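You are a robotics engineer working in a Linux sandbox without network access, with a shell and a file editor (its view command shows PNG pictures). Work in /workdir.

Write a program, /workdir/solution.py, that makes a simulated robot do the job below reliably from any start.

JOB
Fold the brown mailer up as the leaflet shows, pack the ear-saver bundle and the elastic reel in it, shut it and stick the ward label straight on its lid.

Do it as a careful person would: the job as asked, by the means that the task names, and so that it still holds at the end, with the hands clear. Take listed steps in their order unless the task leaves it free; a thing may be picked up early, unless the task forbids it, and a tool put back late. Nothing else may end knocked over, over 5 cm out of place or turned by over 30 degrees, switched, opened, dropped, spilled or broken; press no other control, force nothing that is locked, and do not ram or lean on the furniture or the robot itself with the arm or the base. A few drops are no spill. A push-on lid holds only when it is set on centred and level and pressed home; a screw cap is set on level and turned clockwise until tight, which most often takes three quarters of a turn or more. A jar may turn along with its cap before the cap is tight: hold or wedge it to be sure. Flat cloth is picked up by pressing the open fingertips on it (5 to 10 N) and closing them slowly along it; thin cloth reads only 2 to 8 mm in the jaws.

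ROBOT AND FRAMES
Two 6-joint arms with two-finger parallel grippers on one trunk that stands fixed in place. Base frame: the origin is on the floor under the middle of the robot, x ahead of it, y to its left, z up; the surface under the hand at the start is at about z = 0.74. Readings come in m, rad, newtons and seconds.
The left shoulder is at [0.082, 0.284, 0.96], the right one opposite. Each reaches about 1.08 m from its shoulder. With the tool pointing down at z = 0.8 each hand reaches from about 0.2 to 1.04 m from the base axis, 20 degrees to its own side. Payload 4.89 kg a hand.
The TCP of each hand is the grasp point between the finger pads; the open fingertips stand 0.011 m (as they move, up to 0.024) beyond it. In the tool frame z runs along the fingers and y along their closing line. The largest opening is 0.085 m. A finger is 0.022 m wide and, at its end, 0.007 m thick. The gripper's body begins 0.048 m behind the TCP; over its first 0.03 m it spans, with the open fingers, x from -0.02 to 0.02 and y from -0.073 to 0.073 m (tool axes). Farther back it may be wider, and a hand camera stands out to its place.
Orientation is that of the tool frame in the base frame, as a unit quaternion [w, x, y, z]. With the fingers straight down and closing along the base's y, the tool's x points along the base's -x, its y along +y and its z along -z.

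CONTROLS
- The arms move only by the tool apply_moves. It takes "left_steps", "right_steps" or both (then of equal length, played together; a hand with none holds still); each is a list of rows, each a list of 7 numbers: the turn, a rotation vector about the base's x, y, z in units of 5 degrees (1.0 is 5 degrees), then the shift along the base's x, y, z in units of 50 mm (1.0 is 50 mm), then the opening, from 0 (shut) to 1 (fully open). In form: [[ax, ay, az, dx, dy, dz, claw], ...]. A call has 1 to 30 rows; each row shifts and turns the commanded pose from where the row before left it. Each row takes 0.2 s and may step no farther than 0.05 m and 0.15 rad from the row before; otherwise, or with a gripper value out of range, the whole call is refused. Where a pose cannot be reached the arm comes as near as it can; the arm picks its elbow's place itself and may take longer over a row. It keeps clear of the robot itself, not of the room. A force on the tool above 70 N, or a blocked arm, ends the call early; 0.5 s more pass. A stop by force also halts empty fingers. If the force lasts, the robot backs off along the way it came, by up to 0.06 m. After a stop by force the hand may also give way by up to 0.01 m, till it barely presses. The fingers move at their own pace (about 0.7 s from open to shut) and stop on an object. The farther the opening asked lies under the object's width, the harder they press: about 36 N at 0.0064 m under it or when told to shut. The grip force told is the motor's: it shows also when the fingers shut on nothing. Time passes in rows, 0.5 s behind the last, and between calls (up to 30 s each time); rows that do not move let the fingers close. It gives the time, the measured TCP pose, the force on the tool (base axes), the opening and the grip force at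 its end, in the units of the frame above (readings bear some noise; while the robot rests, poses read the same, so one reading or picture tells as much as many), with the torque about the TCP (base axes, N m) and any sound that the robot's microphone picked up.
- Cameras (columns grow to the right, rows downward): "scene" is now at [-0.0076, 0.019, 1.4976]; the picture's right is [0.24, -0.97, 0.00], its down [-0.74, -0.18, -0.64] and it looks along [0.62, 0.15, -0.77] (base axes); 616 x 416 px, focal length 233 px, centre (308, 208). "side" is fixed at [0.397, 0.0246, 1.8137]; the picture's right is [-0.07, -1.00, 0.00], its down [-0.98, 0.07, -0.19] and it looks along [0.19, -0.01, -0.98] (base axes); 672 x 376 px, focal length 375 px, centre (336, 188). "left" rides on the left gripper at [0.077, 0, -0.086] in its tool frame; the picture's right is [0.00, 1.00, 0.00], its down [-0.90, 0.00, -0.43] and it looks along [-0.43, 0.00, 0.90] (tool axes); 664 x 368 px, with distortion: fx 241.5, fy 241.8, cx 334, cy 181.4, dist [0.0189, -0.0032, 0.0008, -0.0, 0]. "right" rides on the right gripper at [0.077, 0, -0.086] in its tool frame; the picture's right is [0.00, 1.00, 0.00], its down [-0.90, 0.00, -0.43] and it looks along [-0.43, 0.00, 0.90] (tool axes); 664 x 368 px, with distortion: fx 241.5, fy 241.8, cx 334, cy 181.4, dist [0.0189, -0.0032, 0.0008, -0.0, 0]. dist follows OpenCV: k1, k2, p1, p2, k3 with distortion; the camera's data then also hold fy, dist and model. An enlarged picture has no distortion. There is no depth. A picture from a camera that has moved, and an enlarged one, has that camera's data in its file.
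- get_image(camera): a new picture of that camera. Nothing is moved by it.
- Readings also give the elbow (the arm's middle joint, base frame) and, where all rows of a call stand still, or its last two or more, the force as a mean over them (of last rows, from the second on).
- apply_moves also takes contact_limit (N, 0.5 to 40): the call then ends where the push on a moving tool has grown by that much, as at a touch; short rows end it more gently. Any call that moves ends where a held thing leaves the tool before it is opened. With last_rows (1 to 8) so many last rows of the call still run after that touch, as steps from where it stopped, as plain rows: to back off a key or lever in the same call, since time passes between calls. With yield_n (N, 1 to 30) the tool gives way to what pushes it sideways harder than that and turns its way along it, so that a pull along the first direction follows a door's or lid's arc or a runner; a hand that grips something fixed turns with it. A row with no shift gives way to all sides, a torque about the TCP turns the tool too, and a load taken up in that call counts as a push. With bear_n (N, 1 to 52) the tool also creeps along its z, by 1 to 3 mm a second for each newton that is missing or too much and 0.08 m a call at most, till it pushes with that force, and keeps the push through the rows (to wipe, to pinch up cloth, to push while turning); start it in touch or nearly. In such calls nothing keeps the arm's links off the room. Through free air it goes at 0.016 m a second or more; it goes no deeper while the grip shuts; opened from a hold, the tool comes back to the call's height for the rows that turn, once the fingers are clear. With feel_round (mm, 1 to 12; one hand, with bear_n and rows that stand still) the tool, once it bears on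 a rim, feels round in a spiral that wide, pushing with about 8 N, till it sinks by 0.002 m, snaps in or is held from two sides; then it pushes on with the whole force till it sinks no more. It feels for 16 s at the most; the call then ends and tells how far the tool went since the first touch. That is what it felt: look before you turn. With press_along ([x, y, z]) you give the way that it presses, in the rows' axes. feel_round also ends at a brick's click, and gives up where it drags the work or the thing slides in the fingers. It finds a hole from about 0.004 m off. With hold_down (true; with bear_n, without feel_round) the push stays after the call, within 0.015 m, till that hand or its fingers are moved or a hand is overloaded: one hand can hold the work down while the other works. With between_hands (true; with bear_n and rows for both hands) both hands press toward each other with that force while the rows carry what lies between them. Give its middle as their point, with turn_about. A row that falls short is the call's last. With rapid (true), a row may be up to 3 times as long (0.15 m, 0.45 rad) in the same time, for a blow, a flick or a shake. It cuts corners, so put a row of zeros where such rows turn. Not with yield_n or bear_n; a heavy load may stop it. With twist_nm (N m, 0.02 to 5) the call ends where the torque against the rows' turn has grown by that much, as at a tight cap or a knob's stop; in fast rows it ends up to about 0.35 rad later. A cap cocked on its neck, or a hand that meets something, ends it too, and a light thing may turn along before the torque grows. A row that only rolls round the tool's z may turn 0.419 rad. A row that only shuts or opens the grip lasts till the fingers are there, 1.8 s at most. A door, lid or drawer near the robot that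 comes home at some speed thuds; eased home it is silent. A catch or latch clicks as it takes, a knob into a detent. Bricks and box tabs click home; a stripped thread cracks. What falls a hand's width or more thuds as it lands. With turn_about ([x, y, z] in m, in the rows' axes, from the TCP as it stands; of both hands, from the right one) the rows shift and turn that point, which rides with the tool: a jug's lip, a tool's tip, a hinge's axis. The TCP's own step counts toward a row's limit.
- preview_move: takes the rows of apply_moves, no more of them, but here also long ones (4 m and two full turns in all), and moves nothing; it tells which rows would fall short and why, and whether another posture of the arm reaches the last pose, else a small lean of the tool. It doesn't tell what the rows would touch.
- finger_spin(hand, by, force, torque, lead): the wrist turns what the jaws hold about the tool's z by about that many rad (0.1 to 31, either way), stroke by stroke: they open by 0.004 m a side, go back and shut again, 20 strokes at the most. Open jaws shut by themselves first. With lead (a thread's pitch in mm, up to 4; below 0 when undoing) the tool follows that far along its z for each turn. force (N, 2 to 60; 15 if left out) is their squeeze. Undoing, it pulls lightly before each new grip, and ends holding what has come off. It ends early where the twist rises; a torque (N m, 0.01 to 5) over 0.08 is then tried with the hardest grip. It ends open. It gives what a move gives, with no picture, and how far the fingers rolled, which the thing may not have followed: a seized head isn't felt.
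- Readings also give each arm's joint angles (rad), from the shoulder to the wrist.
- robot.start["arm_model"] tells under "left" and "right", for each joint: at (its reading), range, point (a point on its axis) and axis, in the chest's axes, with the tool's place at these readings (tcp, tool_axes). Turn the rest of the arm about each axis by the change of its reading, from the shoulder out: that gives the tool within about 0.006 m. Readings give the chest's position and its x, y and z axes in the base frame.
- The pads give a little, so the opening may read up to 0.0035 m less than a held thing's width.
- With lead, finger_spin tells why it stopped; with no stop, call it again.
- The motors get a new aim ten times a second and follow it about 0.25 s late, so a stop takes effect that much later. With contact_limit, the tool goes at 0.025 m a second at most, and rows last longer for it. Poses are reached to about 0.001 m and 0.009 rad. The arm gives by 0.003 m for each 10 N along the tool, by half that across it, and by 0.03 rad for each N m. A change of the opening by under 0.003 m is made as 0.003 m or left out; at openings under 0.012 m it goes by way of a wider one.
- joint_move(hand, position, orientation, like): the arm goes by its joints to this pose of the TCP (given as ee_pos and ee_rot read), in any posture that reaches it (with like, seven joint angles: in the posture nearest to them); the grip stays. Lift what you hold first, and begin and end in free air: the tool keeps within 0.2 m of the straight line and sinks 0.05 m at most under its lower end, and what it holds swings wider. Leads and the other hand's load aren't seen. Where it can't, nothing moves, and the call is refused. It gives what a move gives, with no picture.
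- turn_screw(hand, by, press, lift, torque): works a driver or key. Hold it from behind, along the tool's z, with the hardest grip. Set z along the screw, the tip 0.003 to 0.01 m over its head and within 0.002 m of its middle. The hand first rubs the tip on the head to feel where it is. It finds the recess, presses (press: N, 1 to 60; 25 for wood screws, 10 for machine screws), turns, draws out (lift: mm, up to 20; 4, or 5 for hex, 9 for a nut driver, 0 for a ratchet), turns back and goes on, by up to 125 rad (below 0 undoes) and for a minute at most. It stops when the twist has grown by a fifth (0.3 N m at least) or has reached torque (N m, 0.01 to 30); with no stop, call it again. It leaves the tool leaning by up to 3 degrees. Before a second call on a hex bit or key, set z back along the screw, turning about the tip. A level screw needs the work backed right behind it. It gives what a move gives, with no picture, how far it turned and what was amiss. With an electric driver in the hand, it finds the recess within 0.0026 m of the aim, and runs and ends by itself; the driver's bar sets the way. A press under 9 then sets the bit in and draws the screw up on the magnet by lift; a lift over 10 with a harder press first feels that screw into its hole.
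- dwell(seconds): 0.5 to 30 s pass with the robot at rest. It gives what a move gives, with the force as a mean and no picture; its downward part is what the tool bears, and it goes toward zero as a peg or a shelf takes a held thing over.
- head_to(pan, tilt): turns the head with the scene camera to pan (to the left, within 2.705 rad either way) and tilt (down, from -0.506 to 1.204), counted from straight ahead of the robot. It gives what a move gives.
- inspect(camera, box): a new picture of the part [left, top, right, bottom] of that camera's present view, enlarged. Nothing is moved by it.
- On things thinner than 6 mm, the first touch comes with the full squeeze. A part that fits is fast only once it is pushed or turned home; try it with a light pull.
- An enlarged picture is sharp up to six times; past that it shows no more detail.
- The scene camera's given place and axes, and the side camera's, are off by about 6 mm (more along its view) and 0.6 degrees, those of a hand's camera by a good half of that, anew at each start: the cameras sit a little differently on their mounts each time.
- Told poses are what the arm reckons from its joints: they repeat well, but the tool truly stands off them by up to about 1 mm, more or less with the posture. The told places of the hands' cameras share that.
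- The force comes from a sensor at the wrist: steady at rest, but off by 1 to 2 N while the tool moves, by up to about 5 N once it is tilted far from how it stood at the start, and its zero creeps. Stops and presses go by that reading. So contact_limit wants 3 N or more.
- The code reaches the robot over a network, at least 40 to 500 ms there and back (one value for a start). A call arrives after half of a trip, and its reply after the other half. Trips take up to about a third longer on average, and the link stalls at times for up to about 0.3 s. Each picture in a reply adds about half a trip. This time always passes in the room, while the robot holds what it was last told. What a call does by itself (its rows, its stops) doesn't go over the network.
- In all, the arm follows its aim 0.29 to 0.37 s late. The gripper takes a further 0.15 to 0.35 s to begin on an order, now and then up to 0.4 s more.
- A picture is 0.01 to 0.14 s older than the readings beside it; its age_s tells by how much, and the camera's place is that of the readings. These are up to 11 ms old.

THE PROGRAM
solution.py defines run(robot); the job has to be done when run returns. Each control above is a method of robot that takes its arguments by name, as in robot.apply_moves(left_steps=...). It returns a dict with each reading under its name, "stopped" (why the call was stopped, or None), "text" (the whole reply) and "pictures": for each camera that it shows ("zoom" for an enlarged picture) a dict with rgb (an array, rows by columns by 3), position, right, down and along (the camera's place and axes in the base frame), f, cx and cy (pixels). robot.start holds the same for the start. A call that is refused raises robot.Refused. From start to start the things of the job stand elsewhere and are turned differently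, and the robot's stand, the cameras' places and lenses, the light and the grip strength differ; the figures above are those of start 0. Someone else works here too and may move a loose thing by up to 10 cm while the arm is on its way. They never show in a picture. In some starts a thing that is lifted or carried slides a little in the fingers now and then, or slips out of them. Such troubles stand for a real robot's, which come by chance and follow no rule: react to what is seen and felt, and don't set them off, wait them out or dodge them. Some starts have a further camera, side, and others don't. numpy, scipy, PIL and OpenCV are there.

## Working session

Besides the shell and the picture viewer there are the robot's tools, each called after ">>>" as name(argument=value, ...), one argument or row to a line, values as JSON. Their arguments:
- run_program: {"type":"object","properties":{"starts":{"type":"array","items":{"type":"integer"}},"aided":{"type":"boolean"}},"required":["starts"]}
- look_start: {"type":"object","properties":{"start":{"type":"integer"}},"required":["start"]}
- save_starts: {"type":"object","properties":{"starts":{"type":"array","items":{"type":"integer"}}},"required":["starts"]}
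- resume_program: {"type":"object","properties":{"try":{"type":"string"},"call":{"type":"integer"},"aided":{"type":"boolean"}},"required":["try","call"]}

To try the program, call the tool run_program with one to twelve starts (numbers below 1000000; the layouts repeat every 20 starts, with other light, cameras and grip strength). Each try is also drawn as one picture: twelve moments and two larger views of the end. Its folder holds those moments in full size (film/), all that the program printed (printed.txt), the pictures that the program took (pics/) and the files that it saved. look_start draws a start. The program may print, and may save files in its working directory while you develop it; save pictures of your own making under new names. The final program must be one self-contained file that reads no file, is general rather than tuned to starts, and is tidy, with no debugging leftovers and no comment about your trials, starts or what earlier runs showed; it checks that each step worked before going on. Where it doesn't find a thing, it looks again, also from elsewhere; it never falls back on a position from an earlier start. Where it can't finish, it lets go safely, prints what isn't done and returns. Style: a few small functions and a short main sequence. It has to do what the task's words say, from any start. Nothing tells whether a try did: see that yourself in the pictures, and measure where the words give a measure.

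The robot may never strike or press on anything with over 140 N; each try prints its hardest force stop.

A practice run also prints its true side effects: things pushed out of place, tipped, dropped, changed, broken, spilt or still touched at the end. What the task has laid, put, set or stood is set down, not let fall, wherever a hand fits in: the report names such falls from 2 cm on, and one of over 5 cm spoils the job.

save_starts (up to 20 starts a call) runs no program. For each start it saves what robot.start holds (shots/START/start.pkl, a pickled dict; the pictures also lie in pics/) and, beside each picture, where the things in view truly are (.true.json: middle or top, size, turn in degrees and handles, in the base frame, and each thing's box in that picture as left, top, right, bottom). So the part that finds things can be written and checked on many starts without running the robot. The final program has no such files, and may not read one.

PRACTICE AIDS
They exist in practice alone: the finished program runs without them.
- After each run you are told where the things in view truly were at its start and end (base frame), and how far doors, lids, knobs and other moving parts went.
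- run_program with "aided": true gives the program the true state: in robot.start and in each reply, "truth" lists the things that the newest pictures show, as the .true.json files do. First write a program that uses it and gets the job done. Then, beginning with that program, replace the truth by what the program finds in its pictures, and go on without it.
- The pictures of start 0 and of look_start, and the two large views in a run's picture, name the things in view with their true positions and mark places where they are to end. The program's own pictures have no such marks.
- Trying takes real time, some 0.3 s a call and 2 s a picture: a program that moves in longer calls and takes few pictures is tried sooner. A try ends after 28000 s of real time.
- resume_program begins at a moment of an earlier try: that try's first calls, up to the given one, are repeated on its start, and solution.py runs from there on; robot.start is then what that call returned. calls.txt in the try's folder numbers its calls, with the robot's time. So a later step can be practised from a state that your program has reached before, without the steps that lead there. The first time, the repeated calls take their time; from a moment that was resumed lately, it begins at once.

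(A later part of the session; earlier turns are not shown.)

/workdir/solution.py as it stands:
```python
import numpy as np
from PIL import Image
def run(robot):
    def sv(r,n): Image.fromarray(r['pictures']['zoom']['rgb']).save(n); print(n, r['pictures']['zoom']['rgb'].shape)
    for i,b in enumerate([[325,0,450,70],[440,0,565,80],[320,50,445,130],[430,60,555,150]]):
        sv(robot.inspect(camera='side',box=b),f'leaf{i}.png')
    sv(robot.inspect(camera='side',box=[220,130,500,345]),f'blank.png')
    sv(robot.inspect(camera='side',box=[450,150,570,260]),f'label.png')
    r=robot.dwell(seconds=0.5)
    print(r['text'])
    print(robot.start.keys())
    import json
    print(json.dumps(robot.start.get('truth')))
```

>>> run_program(
  starts=[1],
  aided=true,
)

```text
start 1: the program ran to its end; ended at 6 s after 7 calls; force stops 0; side effects: none; picture: runs/002_start1/film.png
truly, at the start (base frame, m): brown mailer middle [0.607, -0.133, 0.741], turned -45.0 degrees; ear-saver bundle middle [0.463, 0.137, 0.749], turned -53.0 degrees; brown mailer inside top [0.609, -0.13, 0.743], turned -45.0 degrees; elastic reel middle [0.637, 0.224, 0.749], turned 166.0 degrees; ward label middle [0.874, -0.198, 0.815], turned -75.0 degrees; brown mailer front wall middle [0.544, -0.195, 0.741], turned to 0.0 degrees (shut 90.0, open 0.0); brown mailer right front ear middle [0.633, -0.283, 0.741], turned to -0.0 degrees (shut 90.0, open 0.0); brown mailer right outer wall middle [0.702, -0.229, 0.741], turned to -0.0 degrees (shut 90.0, open 0.0); brown mailer left front ear middle [0.457, -0.106, 0.741], turned to -0.0 degrees (shut 90.0, open 0.0); brown mailer right wall top middle [0.726, -0.253, 0.741], turned to 0.0 degrees (shut 90.0,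 open 0.0); brown mailer left lid wing middle [0.649, 0.072, 0.741], turned to 0.0 degrees (shut 90.0, open 0.0); brown mailer right inner wall middle [0.751, -0.278, 0.741], turned to 0.0 degrees (shut 90.0, open 0.0); brown mailer left back ear middle [0.58, 0.017, 0.741], turned to 0.0 degrees (shut 90.0, open 0.0); brown mailer left outer wall middle [0.511, -0.037, 0.741], turned to -0.0 degrees (shut 90.0, open 0.0); brown mailer back wall middle [0.669, -0.071, 0.741], turned to -0.0 degrees (shut 90.0, open 0.0); brown mailer right back ear middle [0.756, -0.16, 0.741], turned to 0.0 degrees (shut 90.0, open 0.0)
truly, at the end (base frame, m): brown mailer middle [0.607, -0.133, 0.741], turned -45.0 degrees; ear-saver bundle middle [0.463, 0.137, 0.749], turned -53.0 degrees; brown mailer inside top [0.609, -0.13, 0.743], turned -45.0 degrees; elastic reel middle [0.637, 0.224, 0.749], turned 166.0 degrees; ward label middle [0.874, -0.198, 0.815], turned -75.0 degrees; brown mailer front wall middle [0.544, -0.195, 0.741], turned to 0.0 degrees (shut 90.0, open 0.0); brown mailer right front ear middle [0.633, -0.283, 0.741], turned to -0.0 degrees (shut 90.0, open 0.0); brown mailer right outer wall middle [0.702, -0.229, 0.741], turned to -0.0 degrees (shut 90.0, open 0.0); brown mailer left front ear middle [0.457, -0.106, 0.741], turned to -0.0 degrees (shut 90.0, open 0.0); brown mailer right wall top middle [0.726, -0.253, 0.741], turned to 0.0 degrees (shut 90.0, open 0.0); brown mailer left lid wing middle [0.649, 0.072, 0.741], turned to 0.0 degrees (shut 90.0, open 0.0); brown mailer right inner wall middle [0.751, -0.278, 0.741], turned to 0.0 degrees (shut 90.0, open 0.0); brown mailer left back ear middle [0.58, 0.017, 0.741], turned to 0.0 degrees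 (shut 90.0, open 0.0); brown mailer left outer wall middle [0.511, -0.037, 0.741], turned to -0.0 degrees (shut 90.0, open 0.0); brown mailer back wall middle [0.669, -0.071, 0.741], turned to -0.0 degrees (shut 90.0, open 0.0); brown mailer right back ear middle [0.756, -0.16, 0.741], turned to 0.0 degrees (shut 90.0, open 0.0)
truly, parts that move: brown mailer front wall turns from 90 (shut) to 0 (open) degrees: 0 at the start, 0 to 0 on the way, 0 at the end; brown mailer right front ear turns from 90 (shut) to 0 (open) degrees: -0 at the start, -0 to -0 on the way, -0 at the end; brown mailer right outer wall turns from 90 (shut) to 0 (open) degrees: -0 at the start, -0 to -0 on the way, -0 at the end; brown mailer left front ear turns from 90 (shut) to 0 (open) degrees: -0 at the start, -0 to -0 on the way, -0 at the end; brown mailer right wall top turns from 90 (shut) to 0 (open) degrees: 0 at the start, 0 to 0 on the way, 0 at the end; brown mailer left lid wing turns from 90 (shut) to 0 (open) degrees: 0 at the start, 0 to 0 on the way, 0 at the end; brown mailer right inner wall turns from 90 (shut) to 0 (open) degrees: 0 at the start, 0 to 0 on the way, 0 at the end; brown mailer left back ear turns from 90 (shut) to 0 (open) degrees: 0 at the start, 0 to 0 on the way, 0 at the end
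t": 0, "foot_top_z": [0.74, 0.759]}, {"name": "ward label", "centre": [0.874, -0.198, 0.815], "size": [0.076, 0.07, 0.0], "yaw": -75.0, "tilt": 0, "foot_top_z": [0.815, 0.816]}, {"name": "brown mailer front wall", "centre": [0.544, -0.195, 0.741], "moves": "turns", "axis": [-0.71, 0.71, 0.0], "pivot": [0.566, -0.173, 0.741], "now": 0.0, "shut_open": [90.0, 0.0]}, {"name": "brown mailer right front ear", "centre": [0.633, -0.283, 0.741], "handles": [[0.65, -0.294, 0.741]], "moves": "turns", "axis": [-0.71, -0.71, 0.0], "pivot": [0.614, -0.266, 0.741], "now": -0.0, "shut_open": [90.0, 0.0]}, {"name": "brown mailer right outer wall", "centre": [0.702, -0.229, 0.741], "moves": "turns", "axis": [-0.71, -0.71, 0.0], "pivot": [0.679, -0.206, 0.741], "now": -0.0, "shut_open": [90.0, 0.0]}, {"name": "brown mailer left front ear", "centre": [0.457, -0.106, 0.741], "handles": [[0.446, -0.089, 0.741]], "moves": "turns", "axis": [0.71, 0.71, 0.0], "pivot": [0.473, -0.125, 0.741], "now": -0.0, "shut_open": [90.0, 0.0]}, {"name": "brown mailer right wall top", "centre": [0.726, -0.253, 0.741], "moves": "turns", "axis": [-0.71, -0.71, 0.0], "pivot": [0.724, -0.251, 0.741], "now": 0.0, "shut_open": [90.0, 0.0]}, {"name": "brown mailer left lid wing", "centre": [0.649, 0.072, 0.741], "handles": [[0.641, 0.096, 0.741]], "moves": "turns", "axis": [0.71, 0.71, 0.0], "pivot": [0.664, 0.054, 0.741], "now": 0.0, "shut_open": [90.0, 0.0]}, {"name": "brown mailer right inner wall", "centre": [0.751, -0.278, 0.741], "handles": [[0.767, -0.294, 0.741]], "moves": "turns", "axis": [-0.71, -0.71, 0.0], "pivot": [0.729, -0.256, 0.741], "now": 0.0, "shut_open": [90.0, 0.0]}, {"name": "brown mailer left back ear", "centre": [0.58, 0.017, 0.741], "handles": [[0.563, 0.028, 0.741]], "moves": "turns", "axis":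 [0.71, 0.71, 0.0], "pivot": [0.599, 0.0, 0.741], "now": 0.0, "shut_open": [90.0, 0.0]}, {"name": "brown mailer left outer wall", "centre": [0.511, -0.037, 0.741], "moves": "turns", "axis": [0.71, 0.71, 0.0], "pivot": [0.534, -0.06, 0.741], "now": -0.0, "shut_open": [90.0, 0.0]}, {"name": "brown mailer back wall", "centre": [0.669, -0.071, 0.741], "moves": "turns", "axis": [0.71, -0.71, 0.0], "pivot": [0.647, -0.093, 0.741], "now": -0.0, "shut_open": [90.0, 0.0]}, {"name": "brown mailer right back ear", "centre": [0.756, -0.16, 0.741], "handles": [[0.767, -0.177, 0.741]], "moves": "turns", "axis": [-0.71, -0.71, 0.0], "pivot": [0.74, -0.141, 0.741], "now": 0.0, "shut_open": [90.0, 0.0]}]
```

```bash
cd /workdir; ls -R runs/002_start1 | head -50; head -c 1500 runs/002_start1/printed.txt; cat runs/002_start1/calls.txt
```

```text
runs/002_start1:
blank.png
calls.txt
film
film.png
label.png
leaf0.png
leaf1.png
leaf2.png
leaf3.png
pics
printed.txt
solution.py

runs/002_start1/film:
00_0s.png
01_0s.png
02_0s.png
03_6s.png
04_6s.png
05_6s.png
06_6s.png
07_6s.png
08_6s.png
09_6s.png
10_6s.png
11_6s.png

runs/002_start1/pics:
000_left.json
000_left.png
000_right.json
000_right.png
000_scene.json
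000_scene.png
000_side.json
000_side.png
001_zoom.json
001_zoom.png
002_zoom.json
002_zoom.png
003_zoom.json
003_zoom.png
004_zoom.json
004_zoom.png
005_zoom.json
005_zoom.png
006_zoom.json
006_zoom.png
leaf0.png (376, 672, 3)
leaf1.png (376, 672, 3)
leaf2.png (376, 672, 3)
leaf3.png (376, 672, 3)
blank.png (376, 672, 3)
label.png (376, 672, 3)
time: 5.8
left_ee_pos: [0.626, 0.154, 1.0624]
left_ee_rot: [0.002, 0.001, 1.0, 0.0]
left_force: [-0.1, 0.2, 0.1]
left_mean force: [0.01, 0.14, 0.14]
left_ft_torque: [-0.03, 0.0, 0.0]
left_width: 0.0853
left_grasp_force: 0.1
left_joint angles: [0.223, 0.295, 0.0, 1.436, 1.733, 1.571, 0.222]
left_elbow: [0.1789, 0.386, 1.367]
right_ee_pos: [0.519, -0.2987, 0.9823]
right_ee_rot: [0.001, -0.001, 1.0, 0.0]
right_force: [-0.2, 0.5, 0.2]
right_mean force: [-0.09, 0.23, -0.05]
right_ft_torque: [-0.07, -0.03, 0.0]
right_width: 0.0853
right_grasp_force: 0.0
right_joint angles: [-0.028, -0.005, 0.0, 2.0, 1.995, 1.571, -0.03]
right_elbow: [0.058, -0.4129, 1.385]
chest position: [-0.0, 0.0001, 0.96]
chest axes: [[1.0, 0.0, 0.0], [0.0, 1.0, 0.0], [0.0, 0.0, 1.0]]
head pan, tilt: [-0.049, 0.86]
dict_keys(['stopped', 'text', 'time', 'left_ee_pos', 'left_ee_rot', 'left_force', 'left_ft_torque', 'left_width', 'left_grasp_force', 'left_joint angles', 'left_elbow', 'right_ee_pos', 'right_ee_rot', 'right_force', 'right_ft_torque', 'right_width', 'right_grasp_force', 'right_joint angles', 'right_elbow', 'chest position', 'chest axes', 'head pan, tilt', 'truth', 'pictures', 'arm_model'])
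[{"name": "brown mailer", "centre": [0.607, -0.133, 0.741], "size": [0.206, 0.113, 0.003], "yaw": -45.0, "tilt": 0, "foot_top_z": [0.74, 0.743]}, {"name": "ear-saver bundle1 0.2 s inspect
2 1.0 s inspect
3 1.8 s inspect
4 2.5 s inspect
5 3.3 s inspect
6 4.0 s inspect
7 5.8 s dwell
```

```bash
cd /workdir/runs/002_start1; python3 - <<'E'
from PIL import Image
W=Image.new('RGB',(672*2,376*3))
for i,n in enumerate(['leaf0','leaf1','leaf2','leaf3','blank','label']):
    W.paste(Image.open(n+'.png'),(672*(i%2),376*(i//2)))
W.resize((2016,1692),Image.LANCZOS).save('/tmp/a.png')
E
```

```text
(no output)
```

View /tmp/a.png

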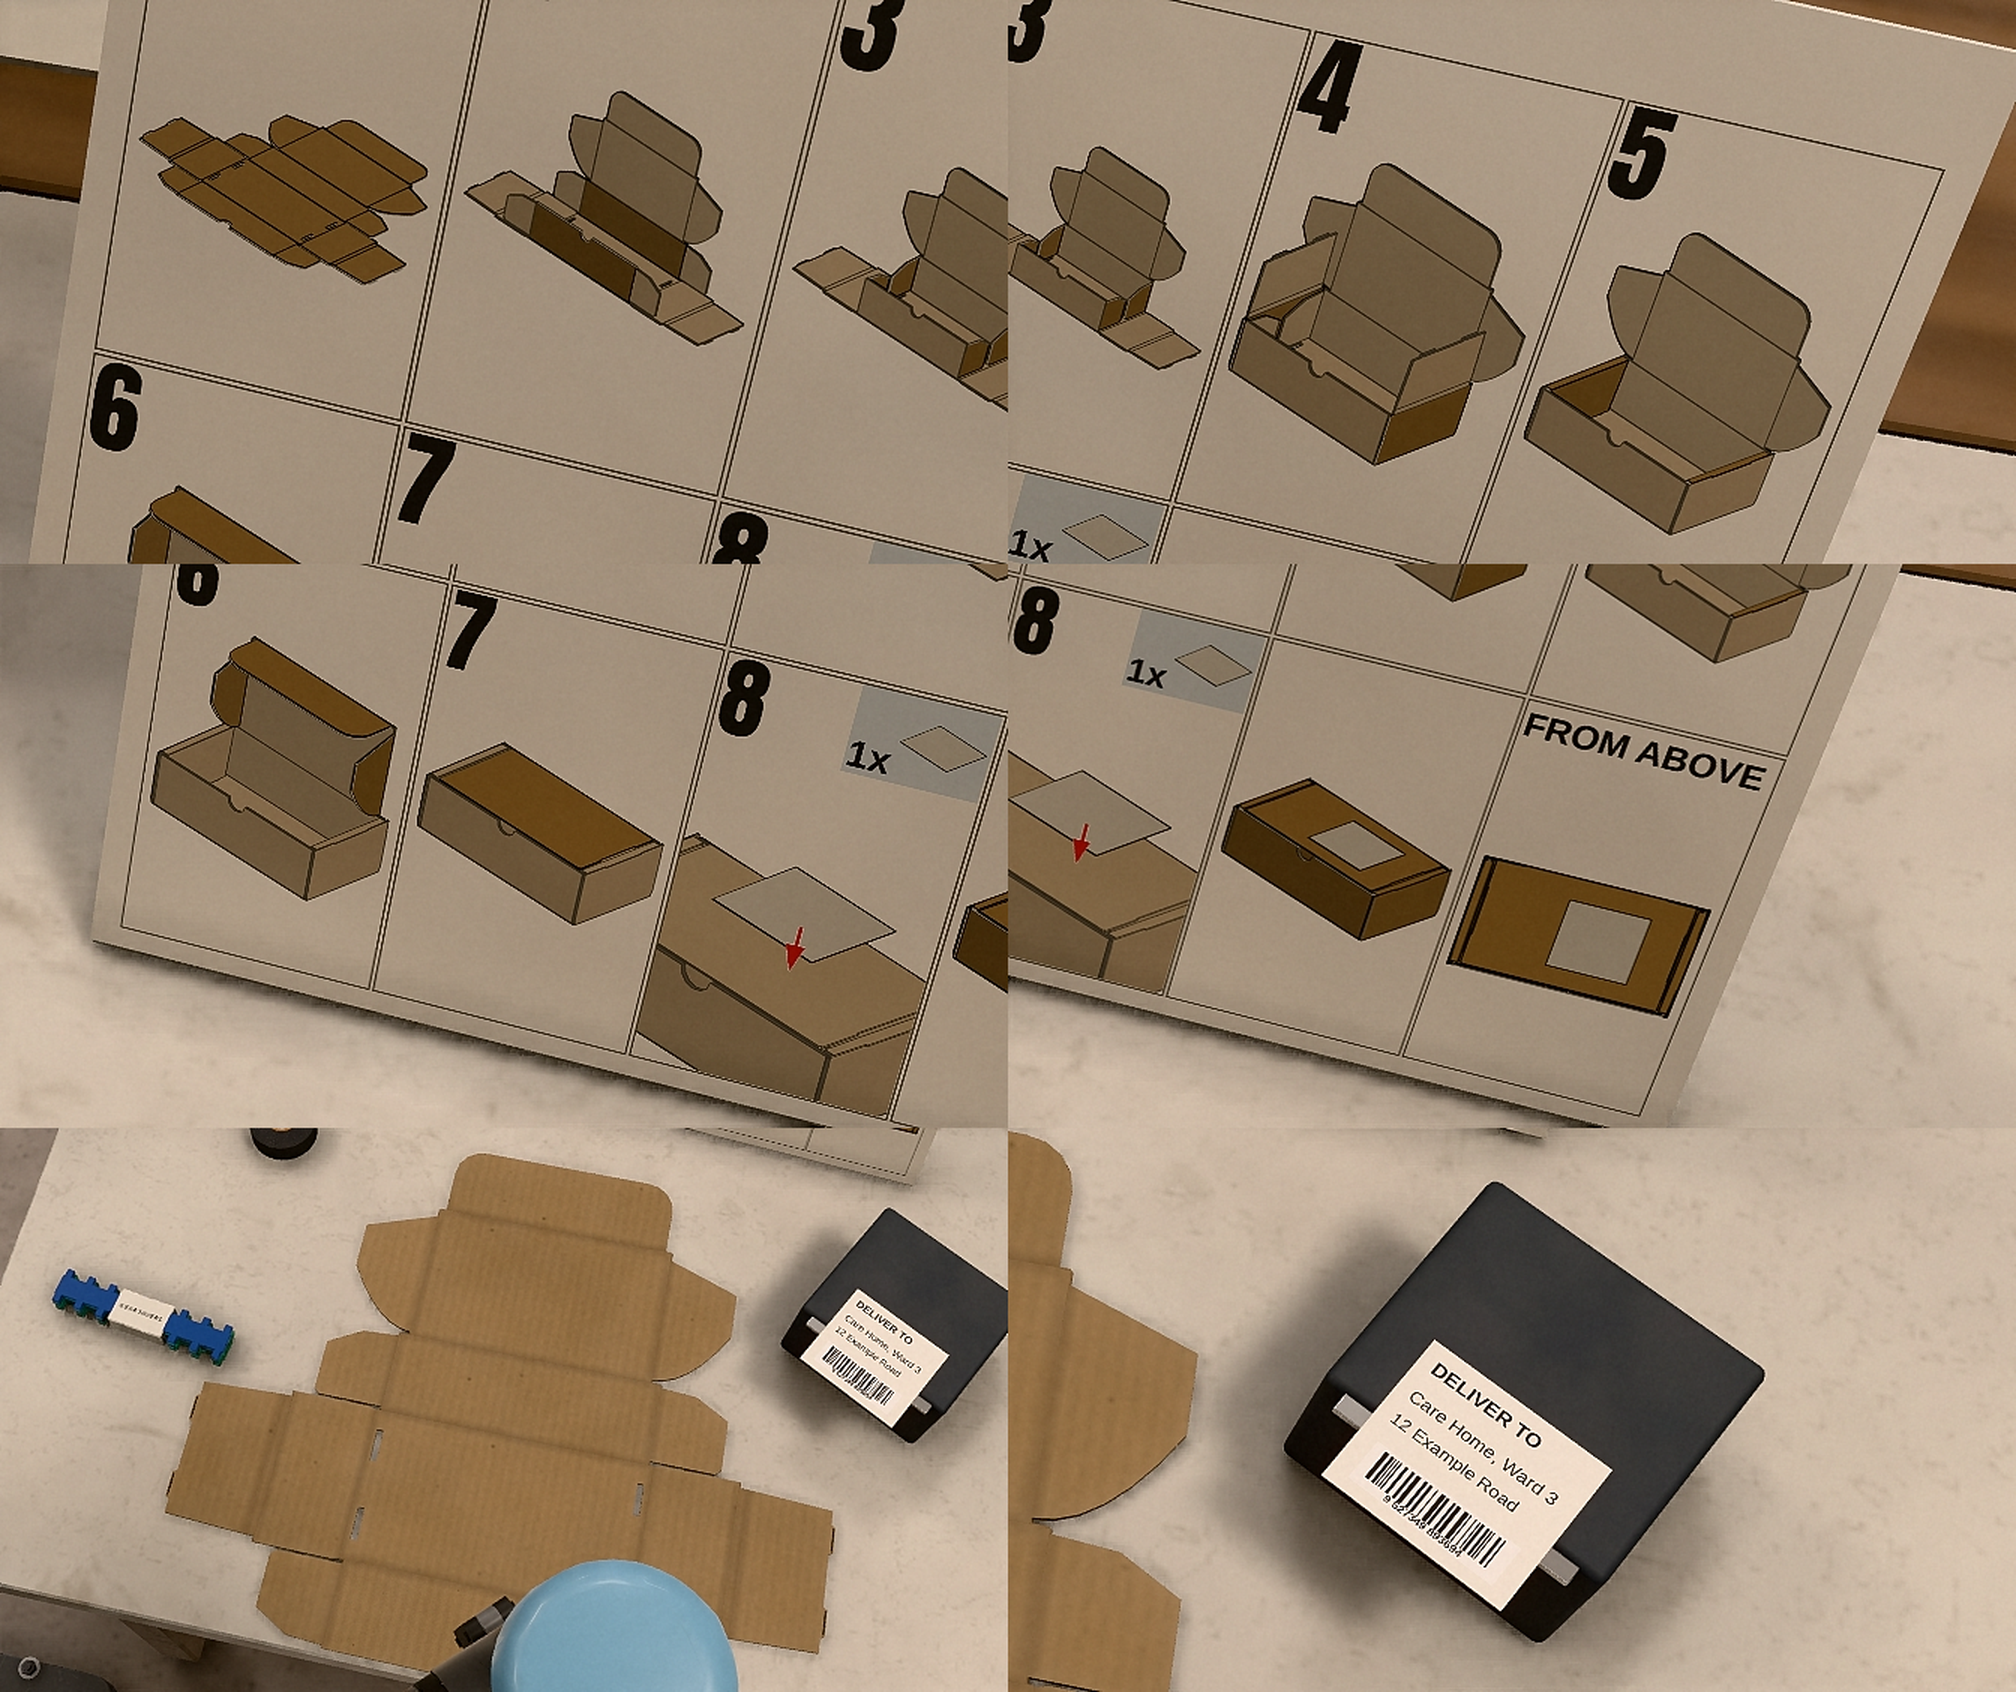

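```bash
cd /workdir; python3 - <<'E'
import json,glob,pickle,numpy as np,collections
acc=collections.defaultdict(list)
for s in range(20):
    T={}
    for f in glob.glob(f'shots/{s}/pics/*.true.json'):
        for t in json.load(open(f))['things']: T[t['name']]=t
    m=T['brown mailer'];c=np.array(m['centre']);a=np.radians(m['yaw'])
    R=np.array([[np.cos(a),-np.sin(a),0],[np.sin(a),np.cos(a),0],[0,0,1]])
    for n,t in T.items():
        if 'pivot' in t:
            acc[n].append(np.r_[(np.array(t['pivot'])-c)@R,(np.array(t['centre'])-c)@R,(np.array(t.get('handles',[t['centre']])[0])-c)@R, np.array(t['axis'])@R])
np.set_printoptions(precision=1,suppress=True,linewidth=200)
for n in sorted(acc):
    A=np.array(acc[n]);print(f'{n[13:]:18}',len(A),'piv',A.mean(0)[:2]*1e3,'c',A.mean(0)[3:5]*1e3,'h',A.mean(0)[6:8]*1e3,'ax',A.mean(0)[9:],'sd',A.std(0)[:8].max()*1e3)
E
python3 -c "
import importlib
for m in ['numpy','scipy','cv2','PIL','matplotlib','mujoco','numba','skimage','sklearn','torch']:
    try: print(m, importlib.import_module(m).__version__)
    except Exception as e: print(m,'no')
"; which gcc g++ clang
```

```text
back wall          11 piv [ 0.2 56.5] c [ 0. 88.] h [ 0. 88.] ax [ 1. -0.  0.] sd 0.6145107456507843
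front wall         14 piv [ -0.1 -56.4] c [ -0.2 -87.8] h [ -0.2 -87.8] ax [-1.  0.  0.] sd 0.7477674076872806
left back ear      13 piv [-99.6  89.1] c [-124.7   87. ] h [-144.1   83.1] ax [0. 1. 0.] sd 0.786270610910198
left front ear     10 piv [-100.2  -88.3] c [-125.2  -86.1] h [-144.6  -82.1] ax [0. 1. 0.] sd 0.7351358139842037
left inner wall    12 piv [-173.2    0.5] c [-204.3    0.7] h [-227.4    0.6] ax [0. 1. 0.] sd 1.0335513257083573
left lid wing      12 piv [-91.5 172.9] c [-114.8  175. ] h [-137.3  186.4] ax [0. 1. 0.] sd 0.8579443604290313
left outer wall    11 piv [-103.4    0.4] c [-135.     0.5] h [-135.     0.5] ax [0. 1. 0.] sd 0.6893891422721031
left wall top      11 piv [-166.3    0.6] c [-170.     0.7] h [-170.     0.7] ax [0. 1. 0.] sd 0.8694999964286163
lid                12 piv [  0.2 119.5] c [  0.2 174.4] h [  0.2 174.4] ax [1. 0. 0.] sd 0.9138978041137192
right back ear     11 piv [100.1  88.8] c [125.   86.6] h [144.3  82.4] ax [-0. -1.  0.] sd 0.7097270064277781
right front ear    16 piv [ 99.8 -88.8] c [124.8 -86.9] h [144.4 -82.9] ax [-0. -1.  0.] sd 0.741828927410531
right inner wall   16 piv [173.1   0.1] c [204.1  -0.1] h [227.4  -0.3] ax [ 0. -1.  0.] sd 1.033850029622873
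right lid wing     11 piv [ 92.2 172.7] c [115.5 174.7] h [138.3 186.1] ax [ 0. -1.  0.] sd 1.0003824683803744
right outer wall   15 piv [103.2   0.1] c [135.   -0.1] h [135.   -0.1] ax [ 0. -1.  0.] sd 0.6206651605873704
right wall top     16 piv [166.3  -0.1] c [169.9  -0.1] h [169.9  -0.1] ax [ 0. -1.  0.] sd 0.789144122057012
tuck flap          11 piv [  0.5 229. ] c [  0.3 257.1] h [  0.5 277.2] ax [1. 0. 0.] sd 1.257384717580965
numpy 2.3.5
scipy 1.16.1
cv2 4.12.0
PIL 12.3.0
matplotlib no
mujoco 3.10.0
numba no
skimage no
sklearn no
torch nowhich: no gcc in (/usr/local/sbin:/usr/local/bin:/usr/sbin:/usr/bin:/sbin:/bin)
which: no g++ in (/usr/local/sbin:/usr/local/bin:/usr/sbin:/usr/bin:/sbin:/bin)
which: no clang in (/usr/local/sbin:/usr/local/bin:/usr/sbin:/usr/bin:/sbin:/bin)
```

```bash
cd /workdir; python3 - <<'E'
from PIL import Image
W=Image.new('RGB',(616*3,416*2))
for i,s in enumerate([1,3,7,11,13,18]):
    im=Image.open(f'shots/{s}/pics/000_scene.png')
    W.paste(im,(616*(i%3),416*(i//3)))
W.save(f'/tmp/a.png')
E
```

```text
(no output)
```

View /tmp/a.png

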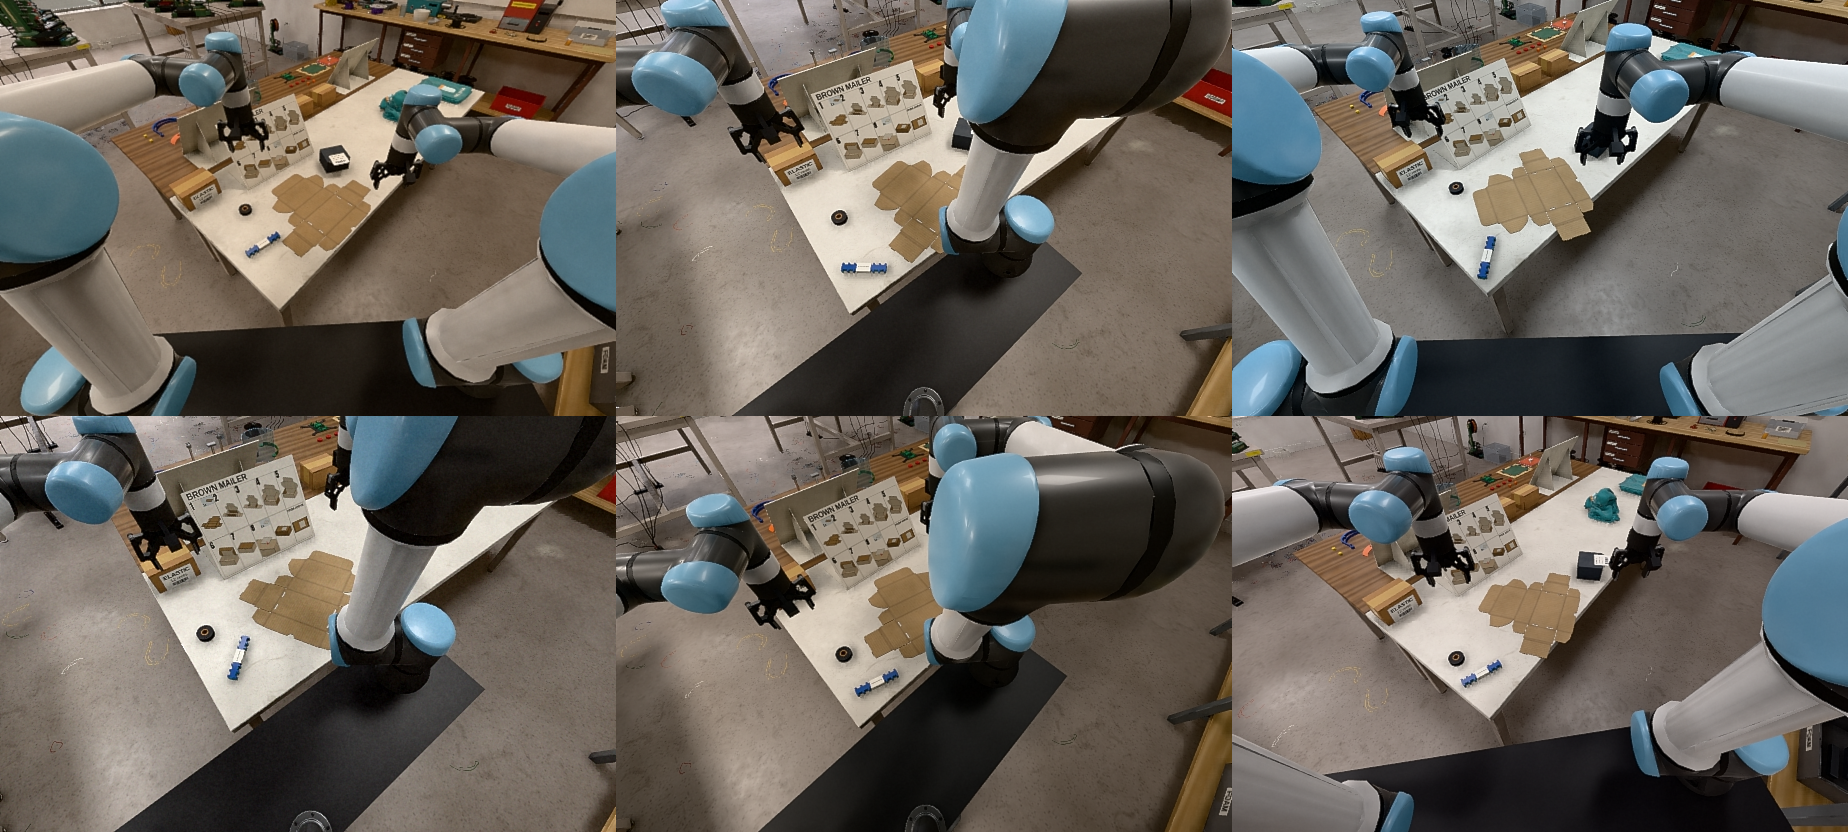

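View /workdir/runs/002_start1/film.png

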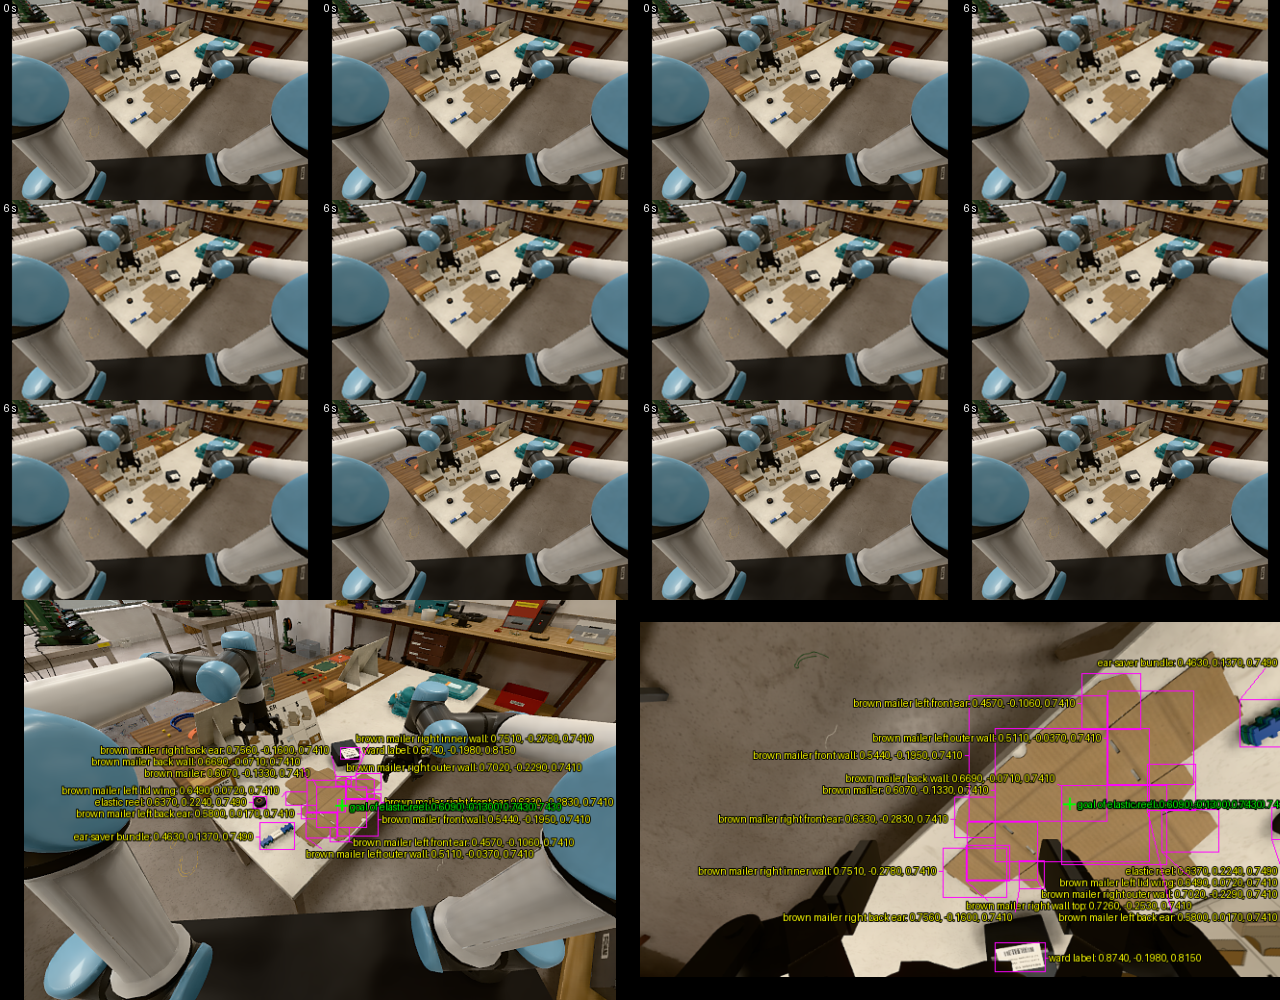

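```bash
mkdir -p /workdir/dev; cd /workdir/dev; cat > lib0.py <<'E'
import numpy as np, json, time
from PIL import Image
from scipy.spatial.transform import Rotation as Rot
np.set_printoptions(precision=4,suppress=True,linewidth=200)
Z=np.array([0,0,1.])
def rot(ax,deg): 
    ax=np.array(ax,float); return Rot.from_rotvec(ax/np.linalg.norm(ax)*np.radians(deg)).as_matrix()
def q2R(q): return Rot.from_quat([q[1],q[2],q[3],q[0]]).as_matrix()
def R2q(R):
    q=Rot.from_matrix(R).as_quat(); return [float(q[3]),float(q[0]),float(q[1]),float(q[2])]
def unit(v): v=np.array(v,float); return v/np.linalg.norm(v)
def tool(z,x):
    z=unit(z); x=unit(np.array(x,float)-z*np.dot(x,z)); return np.c_[x,np.cross(z,x),z]
class Rig:
    def __init__(s,robot):
        s.r=robot; s.last=robot.start; s.cmd={}; s.T={}; s.log=open('log.txt','w'); s.n=0
        s.note(robot.start)
        for h in('left','right'): s.sync(h); s.cmd[h][2]=min(1,s.last[h+'_width']/0.085)
    def p(s,*a):
        print(*a,file=s.log,flush=True)
    def note(s,r):
        s.last=r
        for t in r.get('truth') or []: s.T[t['name'].replace('brown mailer ','')]=dict(t,t=r.get('time'))
        return r
    def pose(s,h): return np.array(s.last[h+'_ee_pos']),q2R(s.last[h+'_ee_rot'])
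    def sync(s,h):
        p,R=s.pose(h); s.cmd[h]=[p,R,s.cmd.get(h,[0,0,1])[2]]
    def F(s,h): return np.array(s.last.get(h+'_mean force',s.last[h+'_force']))
    def rows(s,h,path):
        p,R,w=s.cmd[h]; out=[]
        for p2,R2,w2 in path:
            out.append([*map(float,Rot.from_matrix(R2@R.T).as_rotvec()/np.radians(5)),*map(float,(p2-p)/0.05),float(w2)]); p,R=p2,R2
        return out
    def play(s,paths,**kw):
        n=max(map(len,paths.values()))
        paths={h:P+[P[-1]]*(n-len(P)) for h,P in paths.items()}
        for i in range(0,n,30):
            a={h+'_steps':s.rows(h,P[i:i+30]) for h,P in paths.items()}
            r=s.note(s.r.apply_moves(**a,**kw)); s.n+=1
            for h,P in paths.items(): s.cmd[h]=list(P[i:i+30][-1])
            if r['stopped']:
                s.p('STOP',r['stopped'])
                for h in paths: s.sync(h)
                break
        return r
    def interp(s,a,ways,v=0.04,wr=0.13):
        P=[]
        for b in ways:
            b=[a[i] if b[i] is None else b[i] for i in range(3)]; b[0]=np.array(b[0],float)
            rv=Rot.from_matrix(b[1]@a[1].T).as_rotvec()
            n=int(max(1,np.ceil(np.linalg.norm(b[0]-a[0])/v-1e-6),np.ceil(np.linalg.norm(rv)/wr)))
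            for k in range(1,n+1): P.append((a[0]+(b[0]-a[0])*k/n,Rot.from_rotvec(rv*k/n).as_matrix()@a[1],b[2]))
            a=b
        return P
    def go(s,v=0.04,wr=0.13,kw={},**hw):
        return s.play({h:s.interp(s.cmd[h],w,v,wr) for h,w in hw.items()},**kw)
    def show(s,tag='',hs=('left','right')):
        s.p(tag,f"t={s.last['time']}",*[f"| {h[0]} e={(s.pose(h)[0]-s.cmd[h][0])*1e3} F={s.F(h)} w={s.last[h+'_width']}" for h in hs])
    def snap(s,name,at=None,rad=0.3,cam='side'):
        if at is None: r=s.r.get_image(camera=cam); im=r['pictures'][cam]
        else:
            c=s.cam(cam); d=np.array(at)-c['position']; z=d@np.array(c['along'])
            u=c['cx']+c['f']*(d@np.array(c['right']))/z; v=c['cy']+c['f']*(d@np.array(c['down']))/z; k=c['f']*rad/z
            H,W=c['rgb'].shape[:2]
            r=s.r.inspect(camera=cam,box=[int(max(0,u-k)),int(max(0,v-k)),int(min(W,u+k)),int(min(H,v+k))]); im=r['pictures']['zoom']
        for t in r.get('truth') or []: s.T[t['name'].replace('brown mailer ','')]=dict(t,t=r.get('time'))
        Image.fromarray(im['rgb']).save(name+'.png'); return r
    def cam(s,cam):
        if not hasattr(s,'cams'): s.cams=dict(s.r.start.get('pictures') or {})
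        if cam not in s.cams or cam in('left','right'): s.cams[cam]=s.r.get_image(camera=cam)['pictures'][cam]
        return s.cams[cam]
    def ang(s):
        s.p('  ANG',{k:t['now'] for k,t in s.T.items() if 'now' in t and abs(t['now'])>0.5}, s.T['brown mailer']['centre'],s.T['brown mailer']['yaw'],s.T['brown mailer']['tilt'])
E
cat > e1.py <<'E'
def run(robot):
    g=Rig(robot)
    m=g.T['brown mailer']; C=np.array([*m['centre'][:2],0.74]); M=rot(Z,m['yaw'])
    W=lambda x,y,z: C+M@np.array([x,y,z])/1e3
    D=lambda *v: M@np.array(v,float)
    RL=tool(D(0.3,0,-1),D(-1,0,0)); RR=tool(-Z,D(0,-1,0))
    t=time.time()
    r=g.go(left=[(W(-30,0,150),RL,1)],right=[(W(260,0,150),RR,0)]); g.show('a'); g.p(r['text'],list(r['pictures']),time.time()-t, [t['name'] for t in r.get('truth',[])])
    r=g.go(left=[(W(-30,0,30),RL,1)],right=[(W(260,0,40),RR,0)]); g.show('b')
    r=g.go(right=[(W(260,0,15),RR,0)],v=0.003,kw=dict(contact_limit=4)); g.show('c'); g.p(r['text'])
    r=g.play({'right':[g.cmd['right']]*3}); g.show('c2'); g.p(g.pose('right')[0])
    p=g.cmd['right'][0]
    r=g.go(right=[(p-Z*0.002,RR,0)]); g.show('d');g.p(g.pose('right')[0])
    r=g.play({'right':[g.cmd['right']]*3}); g.show('d2');g.p(g.pose('right')[0])
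    r=g.play({'right':[g.cmd['right']]*3}); g.show('d3');g.p(g.pose('right')[0])
    r=g.go(left=[(W(-30,0,5),RL,1)],v=0.003,kw=dict(contact_limit=4)); g.show('e'); g.p(g.pose('left')[0],g.pose('right')[0])
    r=g.play({'left':[g.cmd['left']]*8},bear_n=20,hold_down=True); g.show('f'); g.p(r['text'])
    g.snap('s1',W(100,0,50),0.3); g.snap('l1',cam='left'); g.snap('l2',W(260,0,30),0.08,cam='left'); g.snap('r1',cam='right')
    g.snap('c1',W(100,0,100),0.3,cam='scene')
E
cat > mk <<'E'
#!/bin/bash
cd /workdir/dev; cat "$@" > ../solution.py
E
chmod +x mk; ./mk lib0.py e1.py
cat > sheet.py <<'E'
import sys,glob,os
from PIL import Image,ImageDraw
def last(): return sorted(glob.glob('/workdir/runs/*'),key=lambda d:int(os.path.basename(d).split('_')[0]))[-1]
a=sys.argv[1:]
d=last()
if a and a[0].startswith('@'): d=glob.glob('/workdir/runs/'+a.pop(0)[1:].zfill(3)+'_*')[0]
cols=3;w=600
if a and a[0].isdigit(): cols=int(a.pop(0))
if a and a[0].isdigit(): w=int(a.pop(0))
fs=[f for p in (a or ['*']) for f in sorted(glob.glob(f'{d}/{p}.png')) if not f.endswith('film.png')]
ims=[Image.open(f).convert('RGB') for f in fs]
if ims:
    ims=[i.resize((w,i.height*w//i.width),Image.LANCZOS) for i in ims]
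    h=max(i.height for i in ims)
    W=Image.new('RGB',(w*min(cols,len(ims)),h*((len(ims)+cols-1)//cols)))
    for k,(i,f) in enumerate(zip(ims,fs)):
        ImageDraw.Draw(i).text((3,3),os.path.basename(f),fill=(255,255,0)); W.paste(i,(w*(k%cols),h*(k//cols)))
    W.save('/tmp/a.png')
print(d)
E
```

```text
(no output)
```

>>> run_program(
  starts=[1],
  aided=true,
)

```text
start 1: the program ran to its end; ended at 22 s after 15 calls; force stops 0; side effects: sp mailer is still touched; picture: runs/003_start1/film.png
truly, at the start (base frame, m): brown mailer middle [0.607, -0.133, 0.741], turned -45.0 degrees; ear-saver bundle middle [0.463, 0.137, 0.749], turned -53.0 degrees; brown mailer inside top [0.609, -0.13, 0.743], turned -45.0 degrees; elastic reel middle [0.637, 0.224, 0.749], turned 166.0 degrees; ward label middle [0.874, -0.198, 0.815], turned -75.0 degrees; brown mailer front wall middle [0.544, -0.195, 0.741], turned to 0.0 degrees (shut 90.0, open 0.0); brown mailer right front ear middle [0.633, -0.283, 0.741], turned to -0.0 degrees (shut 90.0, open 0.0); brown mailer right outer wall middle [0.702, -0.229, 0.741], turned to -0.0 degrees (shut 90.0, open 0.0); brown mailer left front ear middle [0.457, -0.106, 0.741], turned to -0.0 degrees (shut 90.0, open 0.0); brown mailer right wall top middle [0.726, -0.253, 0.741], turned to 0.0 degrees (shut 90.0, open 0.0); brown mailer left lid wing middle [0.649, 0.072, 0.741], turned to 0.0 degrees (shut 90.0, open 0.0); brown mailer right inner wall middle [0.751, -0.278, 0.741], turned to 0.0 degrees (shut 90.0, open 0.0); brown mailer left back ear middle [0.58, 0.017, 0.741], turned to 0.0 degrees (shut 90.0, open 0.0); brown mailer left outer wall middle [0.511, -0.037, 0.741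], turned to -0.0 degrees (shut 90.0, open 0.0); brown mailer back wall middle [0.669, -0.071, 0.741], turned to -0.0 degrees (shut 90.0, open 0.0); brown mailer right back ear middle [0.756, -0.16, 0.741], turned to 0.0 degrees (shut 90.0, open 0.0)
truly, at the end (base frame, m): brown mailer middle [0.608, -0.134, 0.741], turned -45.0 degrees; ear-saver bundle middle [0.463, 0.137, 0.749], turned -53.0 degrees; brown mailer inside top [0.611, -0.131, 0.743], turned -45.0 degrees; elastic reel middle [0.637, 0.224, 0.749], turned 166.0 degrees; ward label middle [0.874, -0.198, 0.815], turned -75.0 degrees; brown mailer right inner wall middle [0.752, -0.279, 0.742], turned to -0.0 degrees (shut 90.0, open 0.0); brown mailer right wall top middle [0.728, -0.255, 0.742], turned to -0.0 degrees (shut 90.0, open 0.0); brown mailer back wall middle [0.67, -0.072, 0.742], turned to 0.0 degrees (shut 90.0, open 0.0); brown mailer front wall middle [0.546, -0.196, 0.742], turned to 0.0 degrees (shut 90.0, open 0.0); brown mailer left outer wall middle [0.513, -0.039, 0.741], turned to 0.0 degrees (shut 90.0, open 0.0); brown mailer right outer wall middle [0.703, -0.23, 0.742], turned to 0.0 degrees (shut 90.0, open 0.0); brown mailer left back ear middle [0.581, 0.015, 0.742], turned to 0.0 degrees (shut 90.0, open 0.0); brown mailer left front ear middle [0.458, -0.107, 0.742], turned to 0.0 degrees (shut 90.0, open 0.0); brown mailer left wall top middle [0.488, -0.014, 0.742], turned to -0.0 degrees (shut 90.0, open 0.0); brown mailer right front ear middle [0.635, -0.284, 0.742], turned to 0.0 degrees (shut 90.0, open 0.0); brown mailer right back ear middle [0.757, -0.162, 0.742], turned to 0.0 degrees (shut 90.0, open 0.0)
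truly, parts that move: brown mailer front wall turns from 90 (shut) to 0 (open) degrees: 0 at the start, 0 to 0 on the way, 0 at the end; brown mailer right front ear turns from 90 (shut) to 0 (open) degrees: -0 at the start, -0 to -0 on the way, 0 at the end; brown mailer right outer wall turns from 90 (shut) to 0 (open) degrees: -0 at the start, -0 to -0 on the way, 0 at the end; brown mailer left front ear turns from 90 (shut) to 0 (open) degrees: -0 at the start, -0 to -0 on the way, 0 at the end; brown mailer right wall top turns from 90 (shut) to 0 (open) degrees: 0 at the start, 0 to 0 on the way, -0 at the end; brown mailer left lid wing turns from 90 (shut) to 0 (open) degrees: 0 at the start, 0 to 0 on the way, 0 at the end; brown mailer right inner wall turns from 90 (shut) to 0 (open) degrees: 0 at the start, 0 to 0 on the way, -0 at the end; brown mailer left back ear turns from 90 (shut) to 0 (open) degrees: 0 at the start, 0 to 0 on the way, 0 at the end
```

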